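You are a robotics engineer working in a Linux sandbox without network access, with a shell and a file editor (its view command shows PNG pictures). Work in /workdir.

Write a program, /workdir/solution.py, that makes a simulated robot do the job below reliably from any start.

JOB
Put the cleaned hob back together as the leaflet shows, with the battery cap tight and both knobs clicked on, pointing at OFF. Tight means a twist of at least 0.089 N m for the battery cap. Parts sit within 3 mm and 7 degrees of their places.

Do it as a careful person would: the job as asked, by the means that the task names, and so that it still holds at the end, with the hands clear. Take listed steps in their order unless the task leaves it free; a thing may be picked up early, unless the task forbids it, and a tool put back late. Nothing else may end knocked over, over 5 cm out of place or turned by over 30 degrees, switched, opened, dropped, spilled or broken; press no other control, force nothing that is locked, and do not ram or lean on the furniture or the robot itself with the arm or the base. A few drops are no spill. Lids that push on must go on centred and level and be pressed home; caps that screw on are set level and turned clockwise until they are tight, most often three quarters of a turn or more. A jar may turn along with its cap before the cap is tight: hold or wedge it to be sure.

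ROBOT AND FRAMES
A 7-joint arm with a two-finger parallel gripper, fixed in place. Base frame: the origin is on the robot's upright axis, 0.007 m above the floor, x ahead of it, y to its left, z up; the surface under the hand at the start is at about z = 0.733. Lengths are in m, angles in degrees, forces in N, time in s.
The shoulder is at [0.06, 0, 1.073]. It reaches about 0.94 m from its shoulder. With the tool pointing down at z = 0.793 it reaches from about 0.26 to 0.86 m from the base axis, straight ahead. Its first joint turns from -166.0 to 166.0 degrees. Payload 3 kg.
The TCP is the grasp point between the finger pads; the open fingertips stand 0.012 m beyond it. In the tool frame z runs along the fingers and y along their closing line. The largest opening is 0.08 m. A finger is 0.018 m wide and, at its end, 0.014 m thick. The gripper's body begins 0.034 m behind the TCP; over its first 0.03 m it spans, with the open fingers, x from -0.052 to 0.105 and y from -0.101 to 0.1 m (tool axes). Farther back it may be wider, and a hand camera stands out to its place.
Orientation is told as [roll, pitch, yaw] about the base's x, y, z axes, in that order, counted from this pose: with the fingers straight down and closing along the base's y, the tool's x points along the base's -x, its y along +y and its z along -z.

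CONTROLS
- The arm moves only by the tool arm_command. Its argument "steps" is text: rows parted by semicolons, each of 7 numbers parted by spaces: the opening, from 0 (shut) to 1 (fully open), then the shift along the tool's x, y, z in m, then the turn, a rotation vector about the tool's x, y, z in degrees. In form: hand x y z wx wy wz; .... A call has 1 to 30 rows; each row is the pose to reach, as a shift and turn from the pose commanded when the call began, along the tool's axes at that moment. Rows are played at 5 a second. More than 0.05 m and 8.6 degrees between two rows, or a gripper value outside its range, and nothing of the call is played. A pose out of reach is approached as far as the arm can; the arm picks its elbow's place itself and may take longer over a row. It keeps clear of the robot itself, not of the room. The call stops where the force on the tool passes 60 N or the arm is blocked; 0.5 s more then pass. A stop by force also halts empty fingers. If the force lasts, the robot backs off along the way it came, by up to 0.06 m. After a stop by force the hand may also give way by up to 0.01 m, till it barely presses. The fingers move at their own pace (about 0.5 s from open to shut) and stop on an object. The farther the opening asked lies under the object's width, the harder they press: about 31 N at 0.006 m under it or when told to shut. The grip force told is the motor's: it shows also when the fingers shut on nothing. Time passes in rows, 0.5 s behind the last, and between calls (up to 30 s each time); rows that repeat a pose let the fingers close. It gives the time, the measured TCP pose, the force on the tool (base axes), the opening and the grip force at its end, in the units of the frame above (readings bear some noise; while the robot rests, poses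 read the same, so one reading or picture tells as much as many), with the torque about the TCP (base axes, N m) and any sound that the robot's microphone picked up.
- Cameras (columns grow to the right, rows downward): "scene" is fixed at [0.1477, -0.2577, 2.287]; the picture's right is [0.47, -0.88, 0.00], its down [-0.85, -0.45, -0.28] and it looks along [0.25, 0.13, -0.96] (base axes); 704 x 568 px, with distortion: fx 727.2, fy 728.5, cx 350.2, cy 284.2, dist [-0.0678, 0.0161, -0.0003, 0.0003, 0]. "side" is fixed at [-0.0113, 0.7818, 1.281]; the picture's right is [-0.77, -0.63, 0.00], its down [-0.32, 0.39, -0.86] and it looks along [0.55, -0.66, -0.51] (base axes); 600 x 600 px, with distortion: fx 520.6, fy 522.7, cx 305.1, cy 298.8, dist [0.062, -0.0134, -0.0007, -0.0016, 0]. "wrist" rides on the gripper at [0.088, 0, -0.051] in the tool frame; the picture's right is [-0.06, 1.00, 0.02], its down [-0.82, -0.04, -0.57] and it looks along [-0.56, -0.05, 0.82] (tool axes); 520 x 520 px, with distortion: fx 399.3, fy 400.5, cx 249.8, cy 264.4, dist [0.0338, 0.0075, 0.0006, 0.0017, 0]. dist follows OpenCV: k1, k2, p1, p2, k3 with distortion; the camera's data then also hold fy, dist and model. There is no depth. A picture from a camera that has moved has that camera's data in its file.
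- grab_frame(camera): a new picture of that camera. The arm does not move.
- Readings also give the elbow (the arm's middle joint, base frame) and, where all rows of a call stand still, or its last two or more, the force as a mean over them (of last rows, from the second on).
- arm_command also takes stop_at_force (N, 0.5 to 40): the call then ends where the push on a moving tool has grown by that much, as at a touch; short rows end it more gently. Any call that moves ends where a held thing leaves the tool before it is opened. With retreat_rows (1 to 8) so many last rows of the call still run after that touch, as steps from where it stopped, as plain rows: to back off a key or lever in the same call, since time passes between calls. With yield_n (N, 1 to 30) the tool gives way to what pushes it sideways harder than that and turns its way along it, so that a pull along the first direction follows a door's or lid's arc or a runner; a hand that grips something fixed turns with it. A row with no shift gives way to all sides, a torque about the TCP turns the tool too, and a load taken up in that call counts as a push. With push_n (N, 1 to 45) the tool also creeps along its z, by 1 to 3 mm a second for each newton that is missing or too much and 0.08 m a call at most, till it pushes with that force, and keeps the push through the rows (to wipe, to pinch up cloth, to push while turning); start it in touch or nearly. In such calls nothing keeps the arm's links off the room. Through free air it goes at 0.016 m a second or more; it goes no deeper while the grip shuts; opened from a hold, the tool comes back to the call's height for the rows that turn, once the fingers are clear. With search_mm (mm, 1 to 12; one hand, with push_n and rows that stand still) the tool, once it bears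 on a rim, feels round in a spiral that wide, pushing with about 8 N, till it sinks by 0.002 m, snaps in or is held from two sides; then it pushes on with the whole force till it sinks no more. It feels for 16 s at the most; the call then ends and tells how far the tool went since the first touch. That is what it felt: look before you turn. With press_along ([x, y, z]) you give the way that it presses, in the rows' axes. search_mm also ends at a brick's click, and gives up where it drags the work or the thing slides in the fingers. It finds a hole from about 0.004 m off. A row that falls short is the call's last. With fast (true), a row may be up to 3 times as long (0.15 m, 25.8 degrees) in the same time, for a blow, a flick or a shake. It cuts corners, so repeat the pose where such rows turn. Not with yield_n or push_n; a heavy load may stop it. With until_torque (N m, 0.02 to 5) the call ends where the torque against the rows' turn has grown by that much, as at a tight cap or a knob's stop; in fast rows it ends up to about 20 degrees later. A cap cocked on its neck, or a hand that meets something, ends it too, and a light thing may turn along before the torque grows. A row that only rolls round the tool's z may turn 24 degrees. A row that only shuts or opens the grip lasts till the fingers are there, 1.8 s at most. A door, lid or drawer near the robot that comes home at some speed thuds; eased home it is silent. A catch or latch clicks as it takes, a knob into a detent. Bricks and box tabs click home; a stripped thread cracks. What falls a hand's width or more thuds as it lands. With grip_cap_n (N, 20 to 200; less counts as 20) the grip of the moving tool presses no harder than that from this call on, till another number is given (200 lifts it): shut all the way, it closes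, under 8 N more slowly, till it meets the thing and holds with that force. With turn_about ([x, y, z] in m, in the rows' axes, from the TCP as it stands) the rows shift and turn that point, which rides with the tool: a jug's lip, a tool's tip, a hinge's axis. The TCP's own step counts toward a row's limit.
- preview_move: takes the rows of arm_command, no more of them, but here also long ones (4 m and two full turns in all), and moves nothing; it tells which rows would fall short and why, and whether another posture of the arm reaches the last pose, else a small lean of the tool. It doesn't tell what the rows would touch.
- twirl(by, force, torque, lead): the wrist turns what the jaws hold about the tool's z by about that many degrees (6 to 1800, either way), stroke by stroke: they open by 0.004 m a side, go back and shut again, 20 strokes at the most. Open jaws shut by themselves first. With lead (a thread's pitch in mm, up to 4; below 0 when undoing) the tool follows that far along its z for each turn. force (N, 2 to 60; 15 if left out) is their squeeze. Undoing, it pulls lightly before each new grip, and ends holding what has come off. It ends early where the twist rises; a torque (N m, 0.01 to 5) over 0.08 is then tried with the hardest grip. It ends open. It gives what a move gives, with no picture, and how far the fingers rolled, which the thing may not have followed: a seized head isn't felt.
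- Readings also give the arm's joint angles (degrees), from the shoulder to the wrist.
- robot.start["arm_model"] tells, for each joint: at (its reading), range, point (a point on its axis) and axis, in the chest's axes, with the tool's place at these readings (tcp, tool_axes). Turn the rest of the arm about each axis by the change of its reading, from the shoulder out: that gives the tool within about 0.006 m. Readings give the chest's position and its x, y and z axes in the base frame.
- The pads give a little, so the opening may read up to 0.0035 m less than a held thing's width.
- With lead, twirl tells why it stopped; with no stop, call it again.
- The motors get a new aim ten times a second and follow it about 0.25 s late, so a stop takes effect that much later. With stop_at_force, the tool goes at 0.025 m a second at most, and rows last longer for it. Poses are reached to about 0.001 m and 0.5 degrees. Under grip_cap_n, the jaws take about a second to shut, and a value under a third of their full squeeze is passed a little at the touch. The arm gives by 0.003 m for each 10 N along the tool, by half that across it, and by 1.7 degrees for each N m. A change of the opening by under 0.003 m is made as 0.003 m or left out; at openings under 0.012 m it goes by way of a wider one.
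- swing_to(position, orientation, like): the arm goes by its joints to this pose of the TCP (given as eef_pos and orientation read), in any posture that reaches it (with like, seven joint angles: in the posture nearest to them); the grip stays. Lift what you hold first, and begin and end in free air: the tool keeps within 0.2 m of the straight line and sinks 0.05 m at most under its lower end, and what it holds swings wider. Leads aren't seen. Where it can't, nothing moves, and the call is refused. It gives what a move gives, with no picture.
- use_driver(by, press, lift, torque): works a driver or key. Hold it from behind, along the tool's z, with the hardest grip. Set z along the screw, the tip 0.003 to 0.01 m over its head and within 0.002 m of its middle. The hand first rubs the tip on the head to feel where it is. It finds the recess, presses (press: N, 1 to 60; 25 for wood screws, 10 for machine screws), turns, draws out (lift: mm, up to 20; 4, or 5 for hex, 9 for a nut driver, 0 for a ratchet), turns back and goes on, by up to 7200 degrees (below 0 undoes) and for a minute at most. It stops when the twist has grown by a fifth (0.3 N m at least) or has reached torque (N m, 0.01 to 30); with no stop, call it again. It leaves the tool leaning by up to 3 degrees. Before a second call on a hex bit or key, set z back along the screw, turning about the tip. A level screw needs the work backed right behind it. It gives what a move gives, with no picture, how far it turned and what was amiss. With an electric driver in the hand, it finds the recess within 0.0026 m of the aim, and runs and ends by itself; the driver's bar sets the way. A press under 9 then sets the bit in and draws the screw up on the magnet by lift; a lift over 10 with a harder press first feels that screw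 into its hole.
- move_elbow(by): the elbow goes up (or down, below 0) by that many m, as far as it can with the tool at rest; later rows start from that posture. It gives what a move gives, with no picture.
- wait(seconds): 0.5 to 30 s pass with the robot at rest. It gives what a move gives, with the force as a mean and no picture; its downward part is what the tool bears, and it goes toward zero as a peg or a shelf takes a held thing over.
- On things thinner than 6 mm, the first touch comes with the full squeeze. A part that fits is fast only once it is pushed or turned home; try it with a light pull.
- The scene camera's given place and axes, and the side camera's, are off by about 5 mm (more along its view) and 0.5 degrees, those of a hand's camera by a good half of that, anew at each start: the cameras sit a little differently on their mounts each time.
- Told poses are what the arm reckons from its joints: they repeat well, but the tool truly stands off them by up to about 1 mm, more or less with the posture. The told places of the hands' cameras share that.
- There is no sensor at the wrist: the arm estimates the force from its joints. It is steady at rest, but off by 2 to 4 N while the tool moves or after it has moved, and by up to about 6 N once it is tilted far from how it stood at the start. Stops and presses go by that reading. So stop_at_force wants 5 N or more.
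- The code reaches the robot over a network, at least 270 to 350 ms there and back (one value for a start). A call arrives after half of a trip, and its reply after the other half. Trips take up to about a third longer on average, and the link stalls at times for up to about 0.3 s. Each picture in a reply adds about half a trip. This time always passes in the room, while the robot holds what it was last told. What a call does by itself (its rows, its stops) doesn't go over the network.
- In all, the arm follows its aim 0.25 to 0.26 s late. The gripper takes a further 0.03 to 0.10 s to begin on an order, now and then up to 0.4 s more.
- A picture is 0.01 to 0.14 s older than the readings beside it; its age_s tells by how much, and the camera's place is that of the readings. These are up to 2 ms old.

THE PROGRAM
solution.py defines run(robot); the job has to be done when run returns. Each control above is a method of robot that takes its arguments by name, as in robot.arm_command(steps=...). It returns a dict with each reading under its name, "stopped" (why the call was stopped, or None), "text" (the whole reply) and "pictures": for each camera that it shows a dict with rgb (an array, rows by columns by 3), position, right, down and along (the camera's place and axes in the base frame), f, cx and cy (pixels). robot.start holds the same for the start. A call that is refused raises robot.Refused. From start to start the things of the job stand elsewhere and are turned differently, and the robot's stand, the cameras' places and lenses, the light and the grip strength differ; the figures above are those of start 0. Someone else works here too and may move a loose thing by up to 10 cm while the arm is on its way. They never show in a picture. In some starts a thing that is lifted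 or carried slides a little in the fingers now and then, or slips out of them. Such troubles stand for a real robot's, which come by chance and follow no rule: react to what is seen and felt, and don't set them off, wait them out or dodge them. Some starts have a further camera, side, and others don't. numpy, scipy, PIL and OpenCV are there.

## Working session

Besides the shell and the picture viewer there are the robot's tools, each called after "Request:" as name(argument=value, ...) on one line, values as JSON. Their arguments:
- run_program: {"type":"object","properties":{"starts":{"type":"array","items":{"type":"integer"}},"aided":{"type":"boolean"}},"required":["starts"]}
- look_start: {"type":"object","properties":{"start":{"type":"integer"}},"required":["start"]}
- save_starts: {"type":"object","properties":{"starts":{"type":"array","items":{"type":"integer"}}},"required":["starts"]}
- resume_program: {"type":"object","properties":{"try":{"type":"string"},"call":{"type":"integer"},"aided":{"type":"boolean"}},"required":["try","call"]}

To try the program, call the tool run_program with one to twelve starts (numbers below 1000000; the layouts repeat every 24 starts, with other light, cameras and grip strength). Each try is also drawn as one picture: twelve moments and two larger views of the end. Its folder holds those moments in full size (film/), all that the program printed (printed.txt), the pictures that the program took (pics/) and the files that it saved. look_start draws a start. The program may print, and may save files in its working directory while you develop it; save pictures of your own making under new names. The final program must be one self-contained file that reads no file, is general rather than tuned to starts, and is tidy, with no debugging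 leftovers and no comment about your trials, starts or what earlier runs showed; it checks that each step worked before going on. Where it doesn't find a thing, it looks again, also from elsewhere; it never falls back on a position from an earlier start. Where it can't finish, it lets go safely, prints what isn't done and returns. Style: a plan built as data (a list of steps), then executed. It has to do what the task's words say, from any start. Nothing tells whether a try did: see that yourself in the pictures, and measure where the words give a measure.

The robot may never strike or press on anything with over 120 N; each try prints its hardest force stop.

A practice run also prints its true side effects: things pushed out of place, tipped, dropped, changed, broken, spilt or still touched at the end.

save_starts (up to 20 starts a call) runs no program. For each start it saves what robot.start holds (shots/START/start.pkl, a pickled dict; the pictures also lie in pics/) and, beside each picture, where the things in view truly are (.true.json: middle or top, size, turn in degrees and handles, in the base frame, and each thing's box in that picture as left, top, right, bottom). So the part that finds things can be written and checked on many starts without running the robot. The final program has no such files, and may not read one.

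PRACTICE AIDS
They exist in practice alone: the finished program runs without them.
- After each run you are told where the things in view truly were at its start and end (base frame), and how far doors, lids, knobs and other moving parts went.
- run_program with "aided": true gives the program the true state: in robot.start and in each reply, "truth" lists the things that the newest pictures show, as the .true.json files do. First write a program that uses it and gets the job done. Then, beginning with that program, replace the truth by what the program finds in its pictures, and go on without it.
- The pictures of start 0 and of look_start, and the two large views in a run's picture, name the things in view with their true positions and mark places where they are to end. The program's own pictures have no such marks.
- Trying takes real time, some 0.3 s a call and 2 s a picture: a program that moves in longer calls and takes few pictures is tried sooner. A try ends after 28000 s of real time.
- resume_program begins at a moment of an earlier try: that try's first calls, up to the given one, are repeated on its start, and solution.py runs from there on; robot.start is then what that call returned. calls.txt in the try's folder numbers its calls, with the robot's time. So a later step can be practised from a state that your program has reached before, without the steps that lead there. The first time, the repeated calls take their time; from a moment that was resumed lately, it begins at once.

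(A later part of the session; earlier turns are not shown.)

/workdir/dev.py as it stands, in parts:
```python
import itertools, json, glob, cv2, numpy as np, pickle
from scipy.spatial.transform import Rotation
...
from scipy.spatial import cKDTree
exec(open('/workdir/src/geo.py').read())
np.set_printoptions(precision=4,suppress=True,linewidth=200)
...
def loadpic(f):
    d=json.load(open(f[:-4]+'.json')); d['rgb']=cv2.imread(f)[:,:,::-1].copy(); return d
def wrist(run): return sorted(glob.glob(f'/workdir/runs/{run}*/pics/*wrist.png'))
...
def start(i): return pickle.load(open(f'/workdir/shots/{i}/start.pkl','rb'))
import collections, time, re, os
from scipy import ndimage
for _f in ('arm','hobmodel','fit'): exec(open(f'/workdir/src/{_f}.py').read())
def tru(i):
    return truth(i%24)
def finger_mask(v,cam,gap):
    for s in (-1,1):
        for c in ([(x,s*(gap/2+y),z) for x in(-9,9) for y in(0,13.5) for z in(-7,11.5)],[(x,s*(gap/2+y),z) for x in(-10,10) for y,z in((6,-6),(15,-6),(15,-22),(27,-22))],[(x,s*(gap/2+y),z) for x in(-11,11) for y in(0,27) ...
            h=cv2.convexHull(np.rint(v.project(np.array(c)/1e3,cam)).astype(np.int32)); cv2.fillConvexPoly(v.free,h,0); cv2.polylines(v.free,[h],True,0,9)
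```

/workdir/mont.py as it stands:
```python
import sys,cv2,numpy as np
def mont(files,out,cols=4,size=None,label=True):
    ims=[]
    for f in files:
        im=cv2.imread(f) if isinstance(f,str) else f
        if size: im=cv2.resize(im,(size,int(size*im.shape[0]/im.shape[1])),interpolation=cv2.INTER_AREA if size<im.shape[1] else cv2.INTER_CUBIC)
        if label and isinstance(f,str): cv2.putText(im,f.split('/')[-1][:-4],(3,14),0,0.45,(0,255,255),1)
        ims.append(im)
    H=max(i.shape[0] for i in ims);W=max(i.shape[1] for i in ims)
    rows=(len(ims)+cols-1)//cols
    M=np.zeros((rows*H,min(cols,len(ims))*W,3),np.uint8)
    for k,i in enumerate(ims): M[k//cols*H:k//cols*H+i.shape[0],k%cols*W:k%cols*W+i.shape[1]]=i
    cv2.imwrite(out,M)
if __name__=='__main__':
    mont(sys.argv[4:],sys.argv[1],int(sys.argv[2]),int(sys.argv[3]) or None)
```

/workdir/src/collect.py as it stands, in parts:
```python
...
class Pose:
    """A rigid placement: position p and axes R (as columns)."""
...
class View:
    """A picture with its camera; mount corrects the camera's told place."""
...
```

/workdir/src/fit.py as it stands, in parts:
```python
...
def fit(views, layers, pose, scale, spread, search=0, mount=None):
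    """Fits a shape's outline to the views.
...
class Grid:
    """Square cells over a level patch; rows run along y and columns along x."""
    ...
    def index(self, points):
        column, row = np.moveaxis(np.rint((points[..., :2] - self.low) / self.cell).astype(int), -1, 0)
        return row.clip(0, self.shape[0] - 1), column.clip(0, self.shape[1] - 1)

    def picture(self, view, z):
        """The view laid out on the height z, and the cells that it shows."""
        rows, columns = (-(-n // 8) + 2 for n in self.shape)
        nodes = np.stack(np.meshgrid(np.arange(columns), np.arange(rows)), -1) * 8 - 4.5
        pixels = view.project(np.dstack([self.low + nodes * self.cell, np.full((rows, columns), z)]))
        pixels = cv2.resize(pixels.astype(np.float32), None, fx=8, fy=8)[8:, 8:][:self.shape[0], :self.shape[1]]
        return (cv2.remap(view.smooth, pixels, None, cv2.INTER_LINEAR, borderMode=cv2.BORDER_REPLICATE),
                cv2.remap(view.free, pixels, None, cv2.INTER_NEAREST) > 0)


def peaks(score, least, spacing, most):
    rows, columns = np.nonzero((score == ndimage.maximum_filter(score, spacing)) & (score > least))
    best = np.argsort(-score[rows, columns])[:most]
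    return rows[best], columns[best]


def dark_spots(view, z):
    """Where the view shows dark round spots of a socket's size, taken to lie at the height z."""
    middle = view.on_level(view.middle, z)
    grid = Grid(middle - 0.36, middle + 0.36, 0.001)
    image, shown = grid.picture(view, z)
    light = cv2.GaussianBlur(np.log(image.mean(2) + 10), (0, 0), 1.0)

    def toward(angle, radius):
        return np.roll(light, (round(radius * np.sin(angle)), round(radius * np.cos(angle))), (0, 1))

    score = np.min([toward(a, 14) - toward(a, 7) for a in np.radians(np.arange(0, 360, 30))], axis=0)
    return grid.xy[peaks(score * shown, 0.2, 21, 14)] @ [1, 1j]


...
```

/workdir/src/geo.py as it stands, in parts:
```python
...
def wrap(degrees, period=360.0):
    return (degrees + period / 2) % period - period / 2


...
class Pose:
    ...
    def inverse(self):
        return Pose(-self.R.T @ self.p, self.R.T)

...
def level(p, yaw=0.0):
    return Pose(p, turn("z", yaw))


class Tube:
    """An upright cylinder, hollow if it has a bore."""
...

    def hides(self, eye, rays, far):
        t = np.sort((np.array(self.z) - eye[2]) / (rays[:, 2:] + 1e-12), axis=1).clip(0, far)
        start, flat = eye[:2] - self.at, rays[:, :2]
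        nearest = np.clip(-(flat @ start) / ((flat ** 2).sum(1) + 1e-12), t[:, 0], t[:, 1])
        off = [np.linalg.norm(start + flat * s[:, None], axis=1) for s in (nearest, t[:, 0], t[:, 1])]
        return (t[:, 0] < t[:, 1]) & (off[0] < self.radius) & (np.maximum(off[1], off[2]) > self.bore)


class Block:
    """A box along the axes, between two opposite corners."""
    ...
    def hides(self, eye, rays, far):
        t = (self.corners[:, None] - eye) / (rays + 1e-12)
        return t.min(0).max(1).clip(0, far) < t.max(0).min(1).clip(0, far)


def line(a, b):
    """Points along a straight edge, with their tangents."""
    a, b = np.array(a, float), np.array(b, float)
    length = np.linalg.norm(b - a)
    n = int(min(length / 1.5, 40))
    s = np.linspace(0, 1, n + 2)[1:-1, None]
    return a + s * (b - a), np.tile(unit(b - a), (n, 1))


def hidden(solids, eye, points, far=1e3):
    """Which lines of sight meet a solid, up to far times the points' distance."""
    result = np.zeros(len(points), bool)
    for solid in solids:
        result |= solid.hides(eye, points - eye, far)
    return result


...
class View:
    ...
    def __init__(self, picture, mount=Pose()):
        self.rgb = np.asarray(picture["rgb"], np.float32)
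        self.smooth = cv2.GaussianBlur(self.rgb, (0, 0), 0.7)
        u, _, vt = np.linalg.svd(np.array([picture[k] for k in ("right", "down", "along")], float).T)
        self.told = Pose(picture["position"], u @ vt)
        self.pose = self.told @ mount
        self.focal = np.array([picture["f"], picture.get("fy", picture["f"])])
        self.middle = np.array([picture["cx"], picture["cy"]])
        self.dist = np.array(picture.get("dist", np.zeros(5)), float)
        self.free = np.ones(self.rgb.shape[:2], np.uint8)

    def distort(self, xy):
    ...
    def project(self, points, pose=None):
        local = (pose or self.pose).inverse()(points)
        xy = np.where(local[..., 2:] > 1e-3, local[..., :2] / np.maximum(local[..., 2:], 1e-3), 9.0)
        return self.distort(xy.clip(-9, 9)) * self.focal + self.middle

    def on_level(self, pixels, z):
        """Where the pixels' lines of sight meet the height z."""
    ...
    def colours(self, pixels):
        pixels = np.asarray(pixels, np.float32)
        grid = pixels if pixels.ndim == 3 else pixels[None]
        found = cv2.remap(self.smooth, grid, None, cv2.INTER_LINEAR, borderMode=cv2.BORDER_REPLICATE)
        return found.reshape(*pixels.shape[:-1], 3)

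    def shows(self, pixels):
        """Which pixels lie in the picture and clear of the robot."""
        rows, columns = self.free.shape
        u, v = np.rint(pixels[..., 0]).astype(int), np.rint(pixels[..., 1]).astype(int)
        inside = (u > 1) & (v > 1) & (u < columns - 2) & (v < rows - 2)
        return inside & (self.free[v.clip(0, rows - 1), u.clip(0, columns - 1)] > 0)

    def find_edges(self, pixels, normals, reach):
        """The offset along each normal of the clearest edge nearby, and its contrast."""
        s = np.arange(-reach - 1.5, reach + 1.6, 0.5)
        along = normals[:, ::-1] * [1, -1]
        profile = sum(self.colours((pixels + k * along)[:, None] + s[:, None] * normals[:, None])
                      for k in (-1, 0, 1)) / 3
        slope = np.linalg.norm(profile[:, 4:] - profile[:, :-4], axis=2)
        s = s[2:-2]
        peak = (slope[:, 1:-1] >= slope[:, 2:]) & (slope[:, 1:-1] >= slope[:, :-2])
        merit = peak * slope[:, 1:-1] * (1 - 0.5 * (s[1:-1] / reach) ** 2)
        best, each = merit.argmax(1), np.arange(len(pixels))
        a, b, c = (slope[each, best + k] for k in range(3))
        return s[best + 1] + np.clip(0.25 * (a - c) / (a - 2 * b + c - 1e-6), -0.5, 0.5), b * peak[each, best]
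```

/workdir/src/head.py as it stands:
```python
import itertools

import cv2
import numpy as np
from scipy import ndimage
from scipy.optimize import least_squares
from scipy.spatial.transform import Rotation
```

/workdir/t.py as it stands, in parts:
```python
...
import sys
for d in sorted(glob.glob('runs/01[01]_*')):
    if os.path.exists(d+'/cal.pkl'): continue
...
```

View /workdir/v/s21.png

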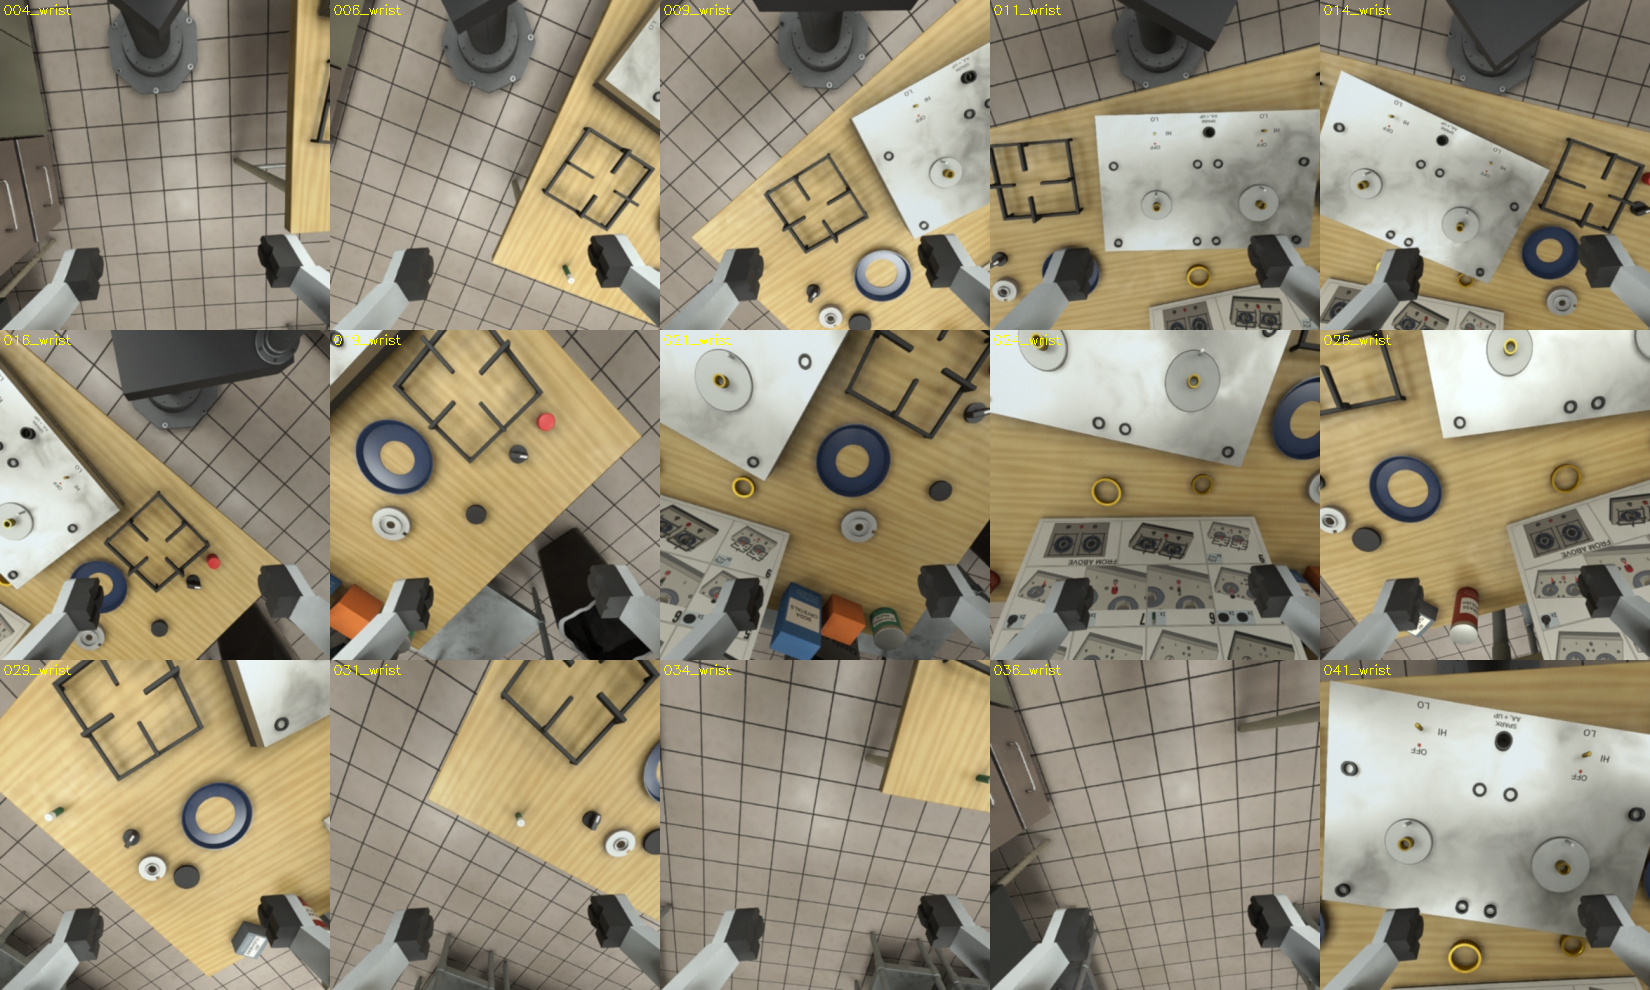

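```bash
cd /workdir && python3 mont.py v/all24.png 6 290 $(for i in $(seq 0 23); do echo shots/$i/pics/000_scene.png; done)
```

```text
(no output)
```

View /workdir/v/all24.png

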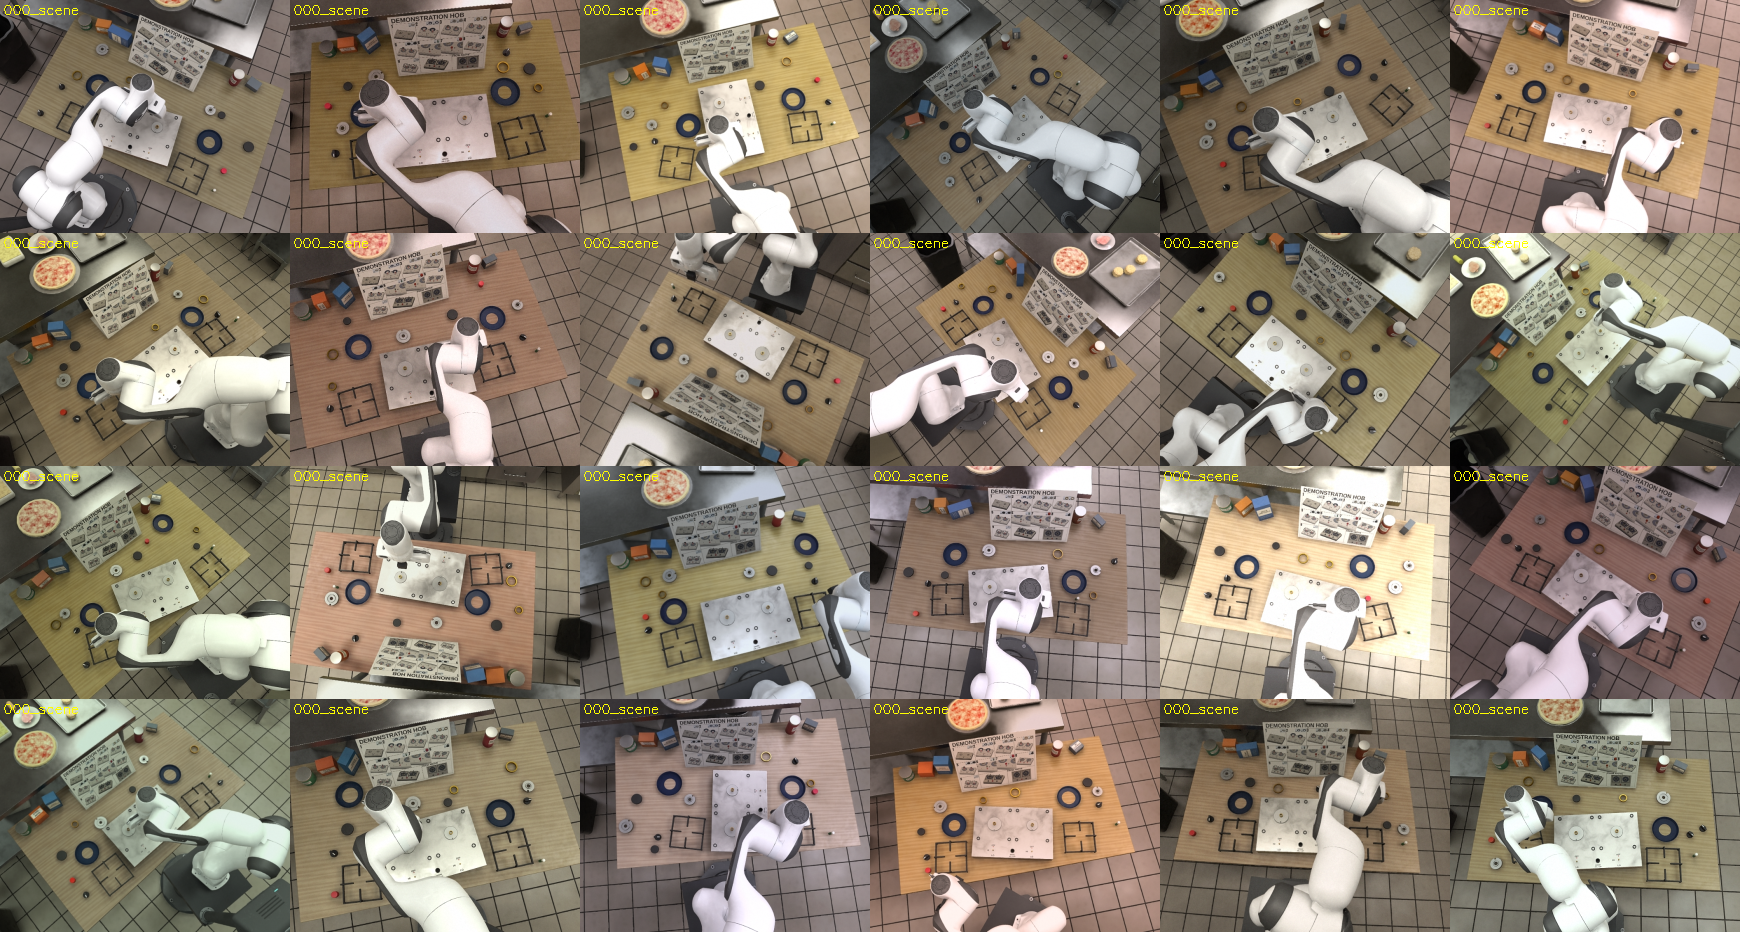

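```bash
cd /workdir && cat >> dev.py <<'EOF'
def survey(d):
    hp,hR,s,mp,mR,cp,cR=pickle.load(open(d+'/cal.pkl','rb'))
    V=[View(loadpic(f),Pose(mp,mR)) for f in sorted(glob.glob(d+'/pics/*wrist.png'))]
    for v in V: finger_mask(v,Pose(cp,cR)@Pose(mp,mR),80)
    return V,Pose(hp,hR),s,int(d.split('start')[1])
EOF
cat > t2.py <<'EOF'
from dev import *
names=['wide-holed drip bowl','large burner head','small burner head','large flame ring','small flame ring','large burner cap','small burner cap','gas knob','battery cap','spark battery']
Z=[13,14,14,12,12,15,15,20,23,48]
ims=[]
for d in sorted(glob.glob('runs/01[01]_*')):
    V,hob,s,i=survey(d); tz=hob.p[2]-70*s
    for n,z in zip(names,Z):
        t=[x for x in tru(i) if x['name']==n]
        if not t: ims.append(np.zeros((110,110,3),np.uint8)); continue
        c=np.array(t[0]['centre'][:2]); h=.055 if 'bowl' not in n else .088
        g=Grid(c-h,c+h,h/55); P=[g.picture(v,tz+z*s) for v in V]
        m=sum(p*k[...,None] for p,k in P)/np.maximum(sum(k.astype(int) for p,k in P),1)[...,None]
        im=m[:110,:110,::-1].astype(np.uint8).copy(); cv2.putText(im,str(sum(k[55,55] for p,k in P)),(2,12),0,.4,(0,255,0)); ims.append(im)
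ims=[ims[r*10+c] for c in range(10) for r in range(12)]
mont(ims,'v/crops.png',12,130)
EOF
python3 t2.py
```

```text
(no output)
```

View /workdir/v/crops.png

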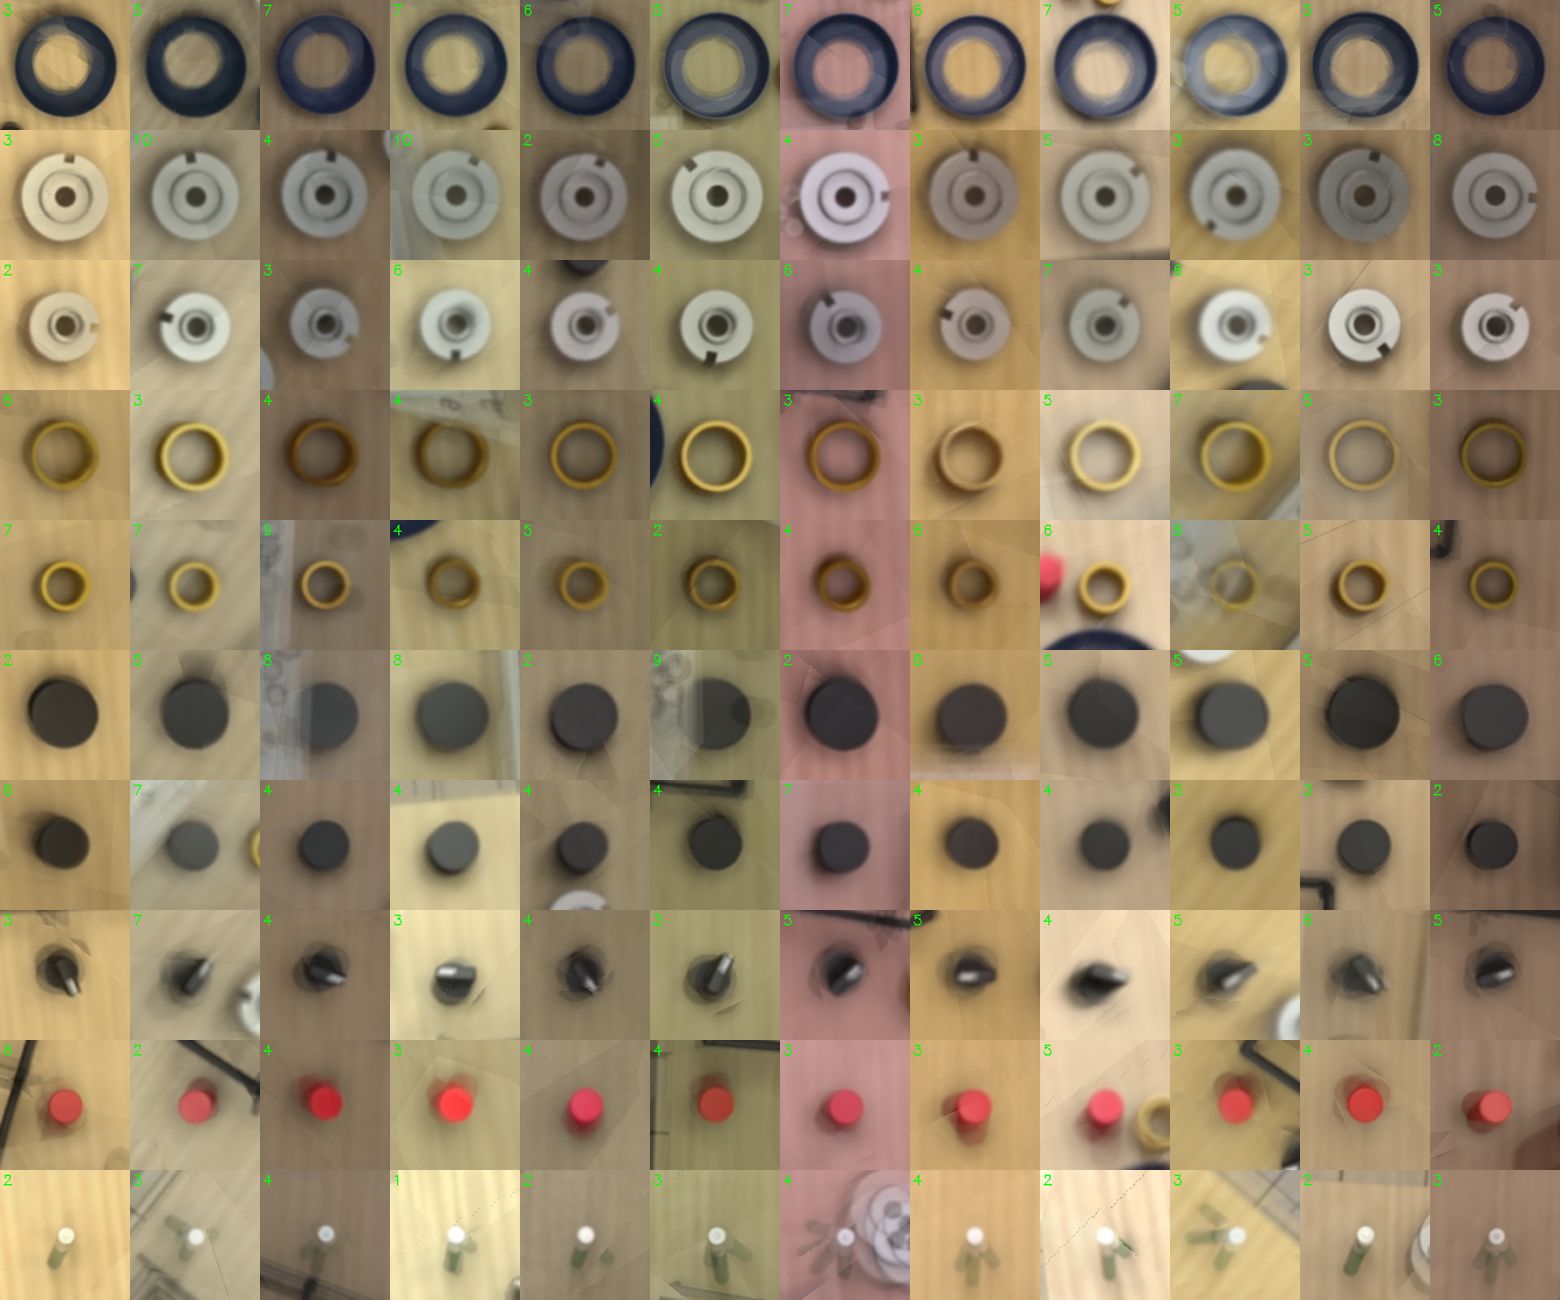

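```bash
cd /workdir && python3 - <<'EOF'
import re
s=open('src/fit.py').read()
a=s.index('    def picture(self, view, z):'); b=s.index('def peaks(')
s=s[:a]+'''    def picture(self, view, z):
        """The view laid out on the height z: the window that it covers, its colours, the cells it shows."""
        corners = view.on_level(np.array([[0, 0], [0, 1], [1, 0], [1, 1]]) * view.free.shape[::-1], z)
        rows, columns = (np.arange(k.min(), k.max() + 1) for k in self.index(corners))
        nodes = np.stack(np.meshgrid(*(np.arange(k[0] - 4.5, k[-1] + 12, 8) for k in (columns, rows))), -1)
        pixels = view.project(np.dstack([self.low + nodes * self.cell, np.full(nodes.shape[:2], z)]))
        pixels = cv2.resize(pixels.astype(np.float32), None, fx=8, fy=8)[8:8 + len(rows), 8:8 + len(columns)]
        return (np.s_[rows[0]:rows[-1] + 1, columns[0]:columns[-1] + 1], view.colours(pixels),
                cv2.remap(view.free, pixels, None, cv2.INTER_NEAREST) > 0)


'''+s[b:]
s=s.replace("    image, shown = grid.picture(view, z)\n    light","    window, image, shown = grid.picture(view, z)\n    light").replace("return grid.xy[peaks(score * shown","return grid.xy[window][peaks(score * shown")
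open('src/fit.py','w').write(s)
s=open('src/geo.py').read()
s=s.replace('''        self.free = np.ones(self.rgb.shape[:2], np.uint8)
''','''        self.free = np.pad(np.ones(np.subtract(self.rgb.shape[:2], 6), np.uint8), 3)
''').replace('''        u, v = np.rint(pixels[..., 0]).astype(int), np.rint(pixels[..., 1]).astype(int)
        inside = (u > 1) & (v > 1) & (u < columns - 2) & (v < rows - 2)
        return inside & (self.free[v.clip(0, rows - 1), u.clip(0, columns - 1)] > 0)
''','''        u, v = np.rint(pixels[..., 0]).astype(int), np.rint(pixels[..., 1]).astype(int)
        return self.free[v.clip(0, rows - 1), u.clip(0, columns - 1)] > 0

    def behind(self, *bodies):
        """This view without what the convex bodies, given by their corners, cover."""
        view = copy.copy(self)
        view.free = self.free.copy()
        for corners in bodies:
            points = (corners[:, None] + np.linspace(0, 1, 9)[:, None, None, None] * (corners - corners[:, None]))
            local = self.pose.inverse()(points.reshape(-1, 3))
            local = local[np.abs(local[:, :2]).max(1) < 5 * local[:, 2]]
            if len(local):
                hull = cv2.convexHull(np.rint(self.project(local, Pose())).astype(np.int32))
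                cv2.polylines(cv2.fillConvexPoly(view.free, hull, 0), [hull], True, 0, 9)
        return view
''').replace('''    def hides(self, eye, rays, far):
        t = (self.corners[:, None] - eye)''','''    def hides(self, eye, rays, far):
        t = (self.corners[:, None] - eye)''')
s=s.replace('''def line(a, b):''','''def box(xs, ys, zs):
    return np.array(list(itertools.product(xs, ys, zs)), float)


def circle(radius, z, n=24):
    a = np.linspace(0, 2 * np.pi, n, endpoint=False)
    return np.c_[radius * np.cos(a), radius * np.sin(a), np.full(n, z)]


def line(a, b):''')
open('src/geo.py','w').write(s)
s=open('src/head.py').read()
open('src/head.py','w').write("import collections\nimport copy\nimport dataclasses\n"+s)
s=open('dev.py').read()
s=s.replace("import itertools, json","import copy, dataclasses, itertools, json").replace("('arm','hobmodel','fit')","('arm','hobmodel','parts','fit','find')")
open('dev.py','w').write(s)
EOF
cat > src/parts.py <<'EOF'
# ---------------------------------------------------------------- the parts, in mm at full size

@dataclasses.dataclass(eq=False)
class Kind:
    """What one kind of part looks like. Its origin is the middle of its underside."""
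    name: str
    layers: list            # groups of solids that stand out from each other in a picture
    rims: list              # round edges seen from above: (radius, height)
    paints: list            # (colour, points on the surface)
    mark: tuple = None      # what shows its turn: (points, 1 if light or -1 if dark)
    period: int = 0         # the turn after which it looks the same; 0 if it is round


def bowl(name, hole):
    return Kind(name, [[Tube(72, 12, 13.3, 70), Tube(70.5, 8, 12, 66), Tube(67.5, 1, 8, 63), Tube(64, 0, 1.3, hole)]],
                [(72, 13), (hole, 1)], [("blue", circle(hole + 4, 1.3)), ("blue", circle(69, 12))])


def head(name, radius):
    notch = Block((-4, -radius, 14), (4, 8.5 - radius, 14.1))
    return Kind(name, [[Tube(radius, 0, 14)], [Tube(radius - 14.3, 14, 19)], [Tube(9.5, 19, 19.1)], [notch]],
                [(radius, 13), (9.5, 19)], [("grey", circle(radius - 5, 14)), ("grey", circle(12.5, 19))],
                (box((-2, 0, 2), (2 - radius, 5 - radius), (14,)), -1), 360)


def ring(name, radius):
    return Kind(name, [[Tube(radius, 0, 11.7, radius - 4.5)]], [(radius, 13), (radius - 4.5, 13)],
                [("brass", circle(radius - 2.2, 11.7))])


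def cap(name, radius):
    return Kind(name, [[Tube(radius, 8, 15), Tube(radius - 5.7, 0, 8)]], [(radius, 13)],
                [("black", circle(radius - 2.5, 15)), ("black", circle(9, 15))])


def support_solids():
    solids = [Tube(3.75, 0, 21, at=at) for at in itertools.product((-LEG, LEG), repeat=2)]
    side = [((-87.75, 81.25, 20.5), (87.75, 87.75, 29.5)), ((-3.25, 28.5, 47.7), (3.25, 87.5, 56.8)),
            ((-3.25, 78.5, 29), (3.25, 87.5, 48))]
    return solids + [Block(*level((0, 0, 0), yaw)(corners)) for yaw in range(0, 360, 90) for corners in side]


WIDE_BOWL, NARROW_BOWL = bowl("wide-holed drip bowl", 40.7), bowl("narrow-holed drip bowl", 32.7)
LARGE_HEAD, SMALL_HEAD = head("large burner head", 38), head("small burner head", 30)
LARGE_RING, SMALL_RING = ring("large flame ring", 29.5), ring("small flame ring", 21.5)
LARGE_CAP, SMALL_CAP = cap("large burner cap", 29.7), cap("small burner cap", 21.7)
BATTERY = Kind("battery", [[Tube(7, 0, 48.5)]], [(7, 48)], [("white", circle(3, 48.5)), ("green", circle(7.1, 12))])
BATTERY_CAP = Kind("battery cap", [[Tube(15, 0, 23)]], [(15, 23)], [("red", circle(11, 23))])
KNOB = Kind("knob", [[Tube(18, 0, 8), Block((-5, -16.5, 7), (5, 16.5, 25.5))], [Block((-1.8, 3, 25.5), (1.8, 15, 25.6))]],
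            [(18, 5)], [("black", circle(14, 8)), ("white", box((0,), (6, 9, 12), (25.6,)))],
            (box((0,), (6, 9, 12), (25.6,)), 1), 360)
SUPPORT = Kind("pan support", [support_solids()], [], [("black", np.vstack([box((-LEG, LEG), (-70, -45, -20, 20, 45, 70), (29.5,)), box((-70, -45, -20, 20, 45, 70),(-LEG, LEG),  (29.5,))])), ("black", circle(50, 56.8, 4))], None, 90)
KINDS = [WIDE_BOWL, NARROW_BOWL, LARGE_HEAD, SMALL_HEAD, LARGE_RING, SMALL_RING, LARGE_CAP, SMALL_CAP, BATTERY, BATTERY_CAP, KNOB, SUPPORT]
EOF
cat > src/find.py <<'EOF'
def paint_seen(views, kind, pose, scale, points):
    """The usual colour of these points of a part, where they are in sight."""
    solids = [solid for layer in kind.layers for solid in layer]
    seen = []
    for view in views:
        pixels = view.project(pose(points * scale))
        shown = view.shows(pixels) & ~hidden(solids, pose.inverse()(view.pose.p) / scale, points, far=0.998)
        seen.extend(view.colours(pixels)[shown])
    return np.median(seen, axis=0) + 6 if len(seen) > 2 else None
EOF
cat > t3.py <<'EOF'
from dev import *
TN={'battery':'spark battery','knob':'gas knob'}
S=collections.defaultdict(list)
for d in sorted(glob.glob('runs/01[01]_*')):
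    V,hob,s,i=survey(d); tz=hob.p[2]-70*s
    pl=box(range(-200,201,50),(-130,-70,0,90),(0,))
    white=np.median(np.vstack([v.colours(v.project(hob(pl*s)))[v.shows(v.project(hob(pl*s)))] for v in V[15:]]),0)+6
    print(i,white)
    V=[v.behind(hob(box((-220,220),(-145,145),(-70,0))*s)) for v in V]
    for k in KINDS:
        for t in tru(i):
            if t['name']!=TN.get(k.name,k.name): continue
            pose=level([*t['centre'][:2],tz],t['yaw'])
            r=max([r for r,z in k.rims]+[0])+12
            bg=paint_seen(V,k,pose,s,circle(r,0))
            W=[v for v in V if v.shows(v.project(pose.p))]; W=sorted(W,key=lambda v:np.linalg.norm(v.pose.p-pose.p))[:3]
            f=fit(W,k.layers,pose,s,[3,3,0,0,0,5*(k.period>0)])
            S[k.name+' support'].append([f.support,*(f.pose.p-pose.p)[:2]*1e3,wrap(f.pose.yaw-pose.yaw)])
            for j,(c,pts) in enumerate(k.paints+[('table',None)]):
                col=bg if pts is None else paint_seen(V,k,f.pose,s,pts)
                if col is None: continue
                l=np.log(col/white); S[c+' '+k.name.split()[-1] if pts is not None else c].append([l[0]-l[1],l[2]-l[1],np.log(col/bg)[1],np.log(col/bg)[2]-np.log(col/bg)[1]])
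for k in sorted(S): print(k.ljust(32),np.min(S[k],0).round(2),np.median(S[k],0).round(2),np.max(S[k],0).round(2))
EOF
python3 t3.py
```

```text
16 [183.7191 173.3734 138.0678]
19 [196.4416 199.76   184.5968]
4 [137.5739 138.7503 135.9787]
8 [172.1647 175.9264 162.3954]
0 [170.2268 163.3954 157.6093]
11 [183.9156 182.7321 163.4633]
13 [162.8362 153.4785 159.8168]
2 [192.759  172.4895 166.4216]
20 [184.8282 180.8943 168.7059]
21 [178.9904 180.5827 170.4066]
22 [201.8221 198.7409 183.7444]
7 [151.9582 142.9058 135.98  ]
battery cap support              [ 0.86 -0.69 -1.6   0.  ] [0.98 0.15 0.41 0.  ] [1.   0.51 1.37 0.  ]
battery support                  [ 0.82 -0.62 -1.21  0.  ] [0.86 0.45 0.14 0.  ] [0.96 1.34 1.55 0.  ]
black cap                        [-0.01 -0.08 -0.99  0.08] [ 0.01  0.01 -0.76  0.19] [ 0.08  0.05 -0.54  0.4 ]
black knob                       [-0.01 -0.03 -1.29  0.11] [ 0.    0.02 -1.03  0.2 ] [ 0.05  0.05 -0.66  0.4 ]
black support                    [-0.02 -0.09 -1.14  0.08] [ 0.01  0.   -0.85  0.18] [ 0.05  0.04 -0.57  0.29]
blue bowl                        [-0.22  0.15 -1.29  0.28] [-0.11  0.32 -0.89  0.49] [-0.01  0.41 -0.23  0.65]
brass ring                       [ 0.12 -1.   -0.53 -0.73] [ 0.2  -0.74 -0.18 -0.56] [ 0.32 -0.46  0.24 -0.11]
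green battery                    [-0.09 -0.37 -0.69 -0.19] [-0.02 -0.27 -0.52 -0.1 ] [ 0.03 -0.16 -0.34 -0.02]
grey head                        [-0.02 -0.03 -0.16  0.08] [-0.01  0.01  0.13  0.2 ] [0.01 0.04 0.45 0.39]
knob support                     [ 0.9  -1.13 -1.27 -1.11] [ 0.96  0.02 -0.01  0.28] [0.99 1.86 1.33 1.59]
large burner cap support         [ 0.79 -1.59 -1.22  0.  ] [ 0.97 -0.51  0.18  0.  ] [1.   0.54 1.39 0.  ]
large burner head support        [ 0.63 -1.82 -1.38 -1.46] [ 0.68 -0.43  0.34  0.68] [0.75 1.42 2.02 2.16]
large flame ring support         [ 0.53 -5.06 -0.73  0.  ] [ 0.88 -0.73  0.41  0.  ] [0.98 0.7  4.75 0.  ]
narrow-holed drip bowl support   [ 0.74 -0.75 -0.74  0.  ] [ 0.84  0.05 -0.01  0.  ] [0.97 0.56 1.7  0.  ]
pan support support              [ 0.97 -0.88 -1.1  -0.35] [ 0.99  0.23  0.24 -0.08] [1.   0.94 1.34 0.51]
red cap                          [ 0.73 -0.09 -0.81  0.11] [ 0.91  0.06 -0.58  0.26] [ 1.34  0.3  -0.17  0.48]
small burner cap support         [ 0.85 -1.37 -0.81  0.  ] [ 0.98 -0.52 -0.22  0.  ] [1.   0.51 1.6  0.  ]
small burner head support        [ 0.66 -1.68 -1.79 -1.7 ] [ 0.72 -0.38  0.4   0.1 ] [0.8  0.73 1.51 1.92]
small flame ring support         [ 0.79 -0.95 -0.7   0.  ] [0.89 0.08 0.17 0.  ] [0.98 0.39 1.48 0.  ]
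table                            [ 0.04 -0.44  0.    0.  ] [ 0.1  -0.17  0.    0.  ] [ 0.26 -0.07  0.    0.  ]
white battery                    [-0.09 -0.01  0.16  0.07] [-0.01  0.02  0.38  0.18] [0.02 0.08 0.62 0.31]
white knob                       [-0.07 -0.02  0.02  0.07] [-0.01  0.03  0.41  0.22] [0.03 0.11 0.63 0.38]
wide-holed drip bowl support     [ 0.7  -1.15 -1.14  0.  ] [ 0.82 -0.06  0.37  0.  ] [0.92 1.19 1.48 0.  ]
```

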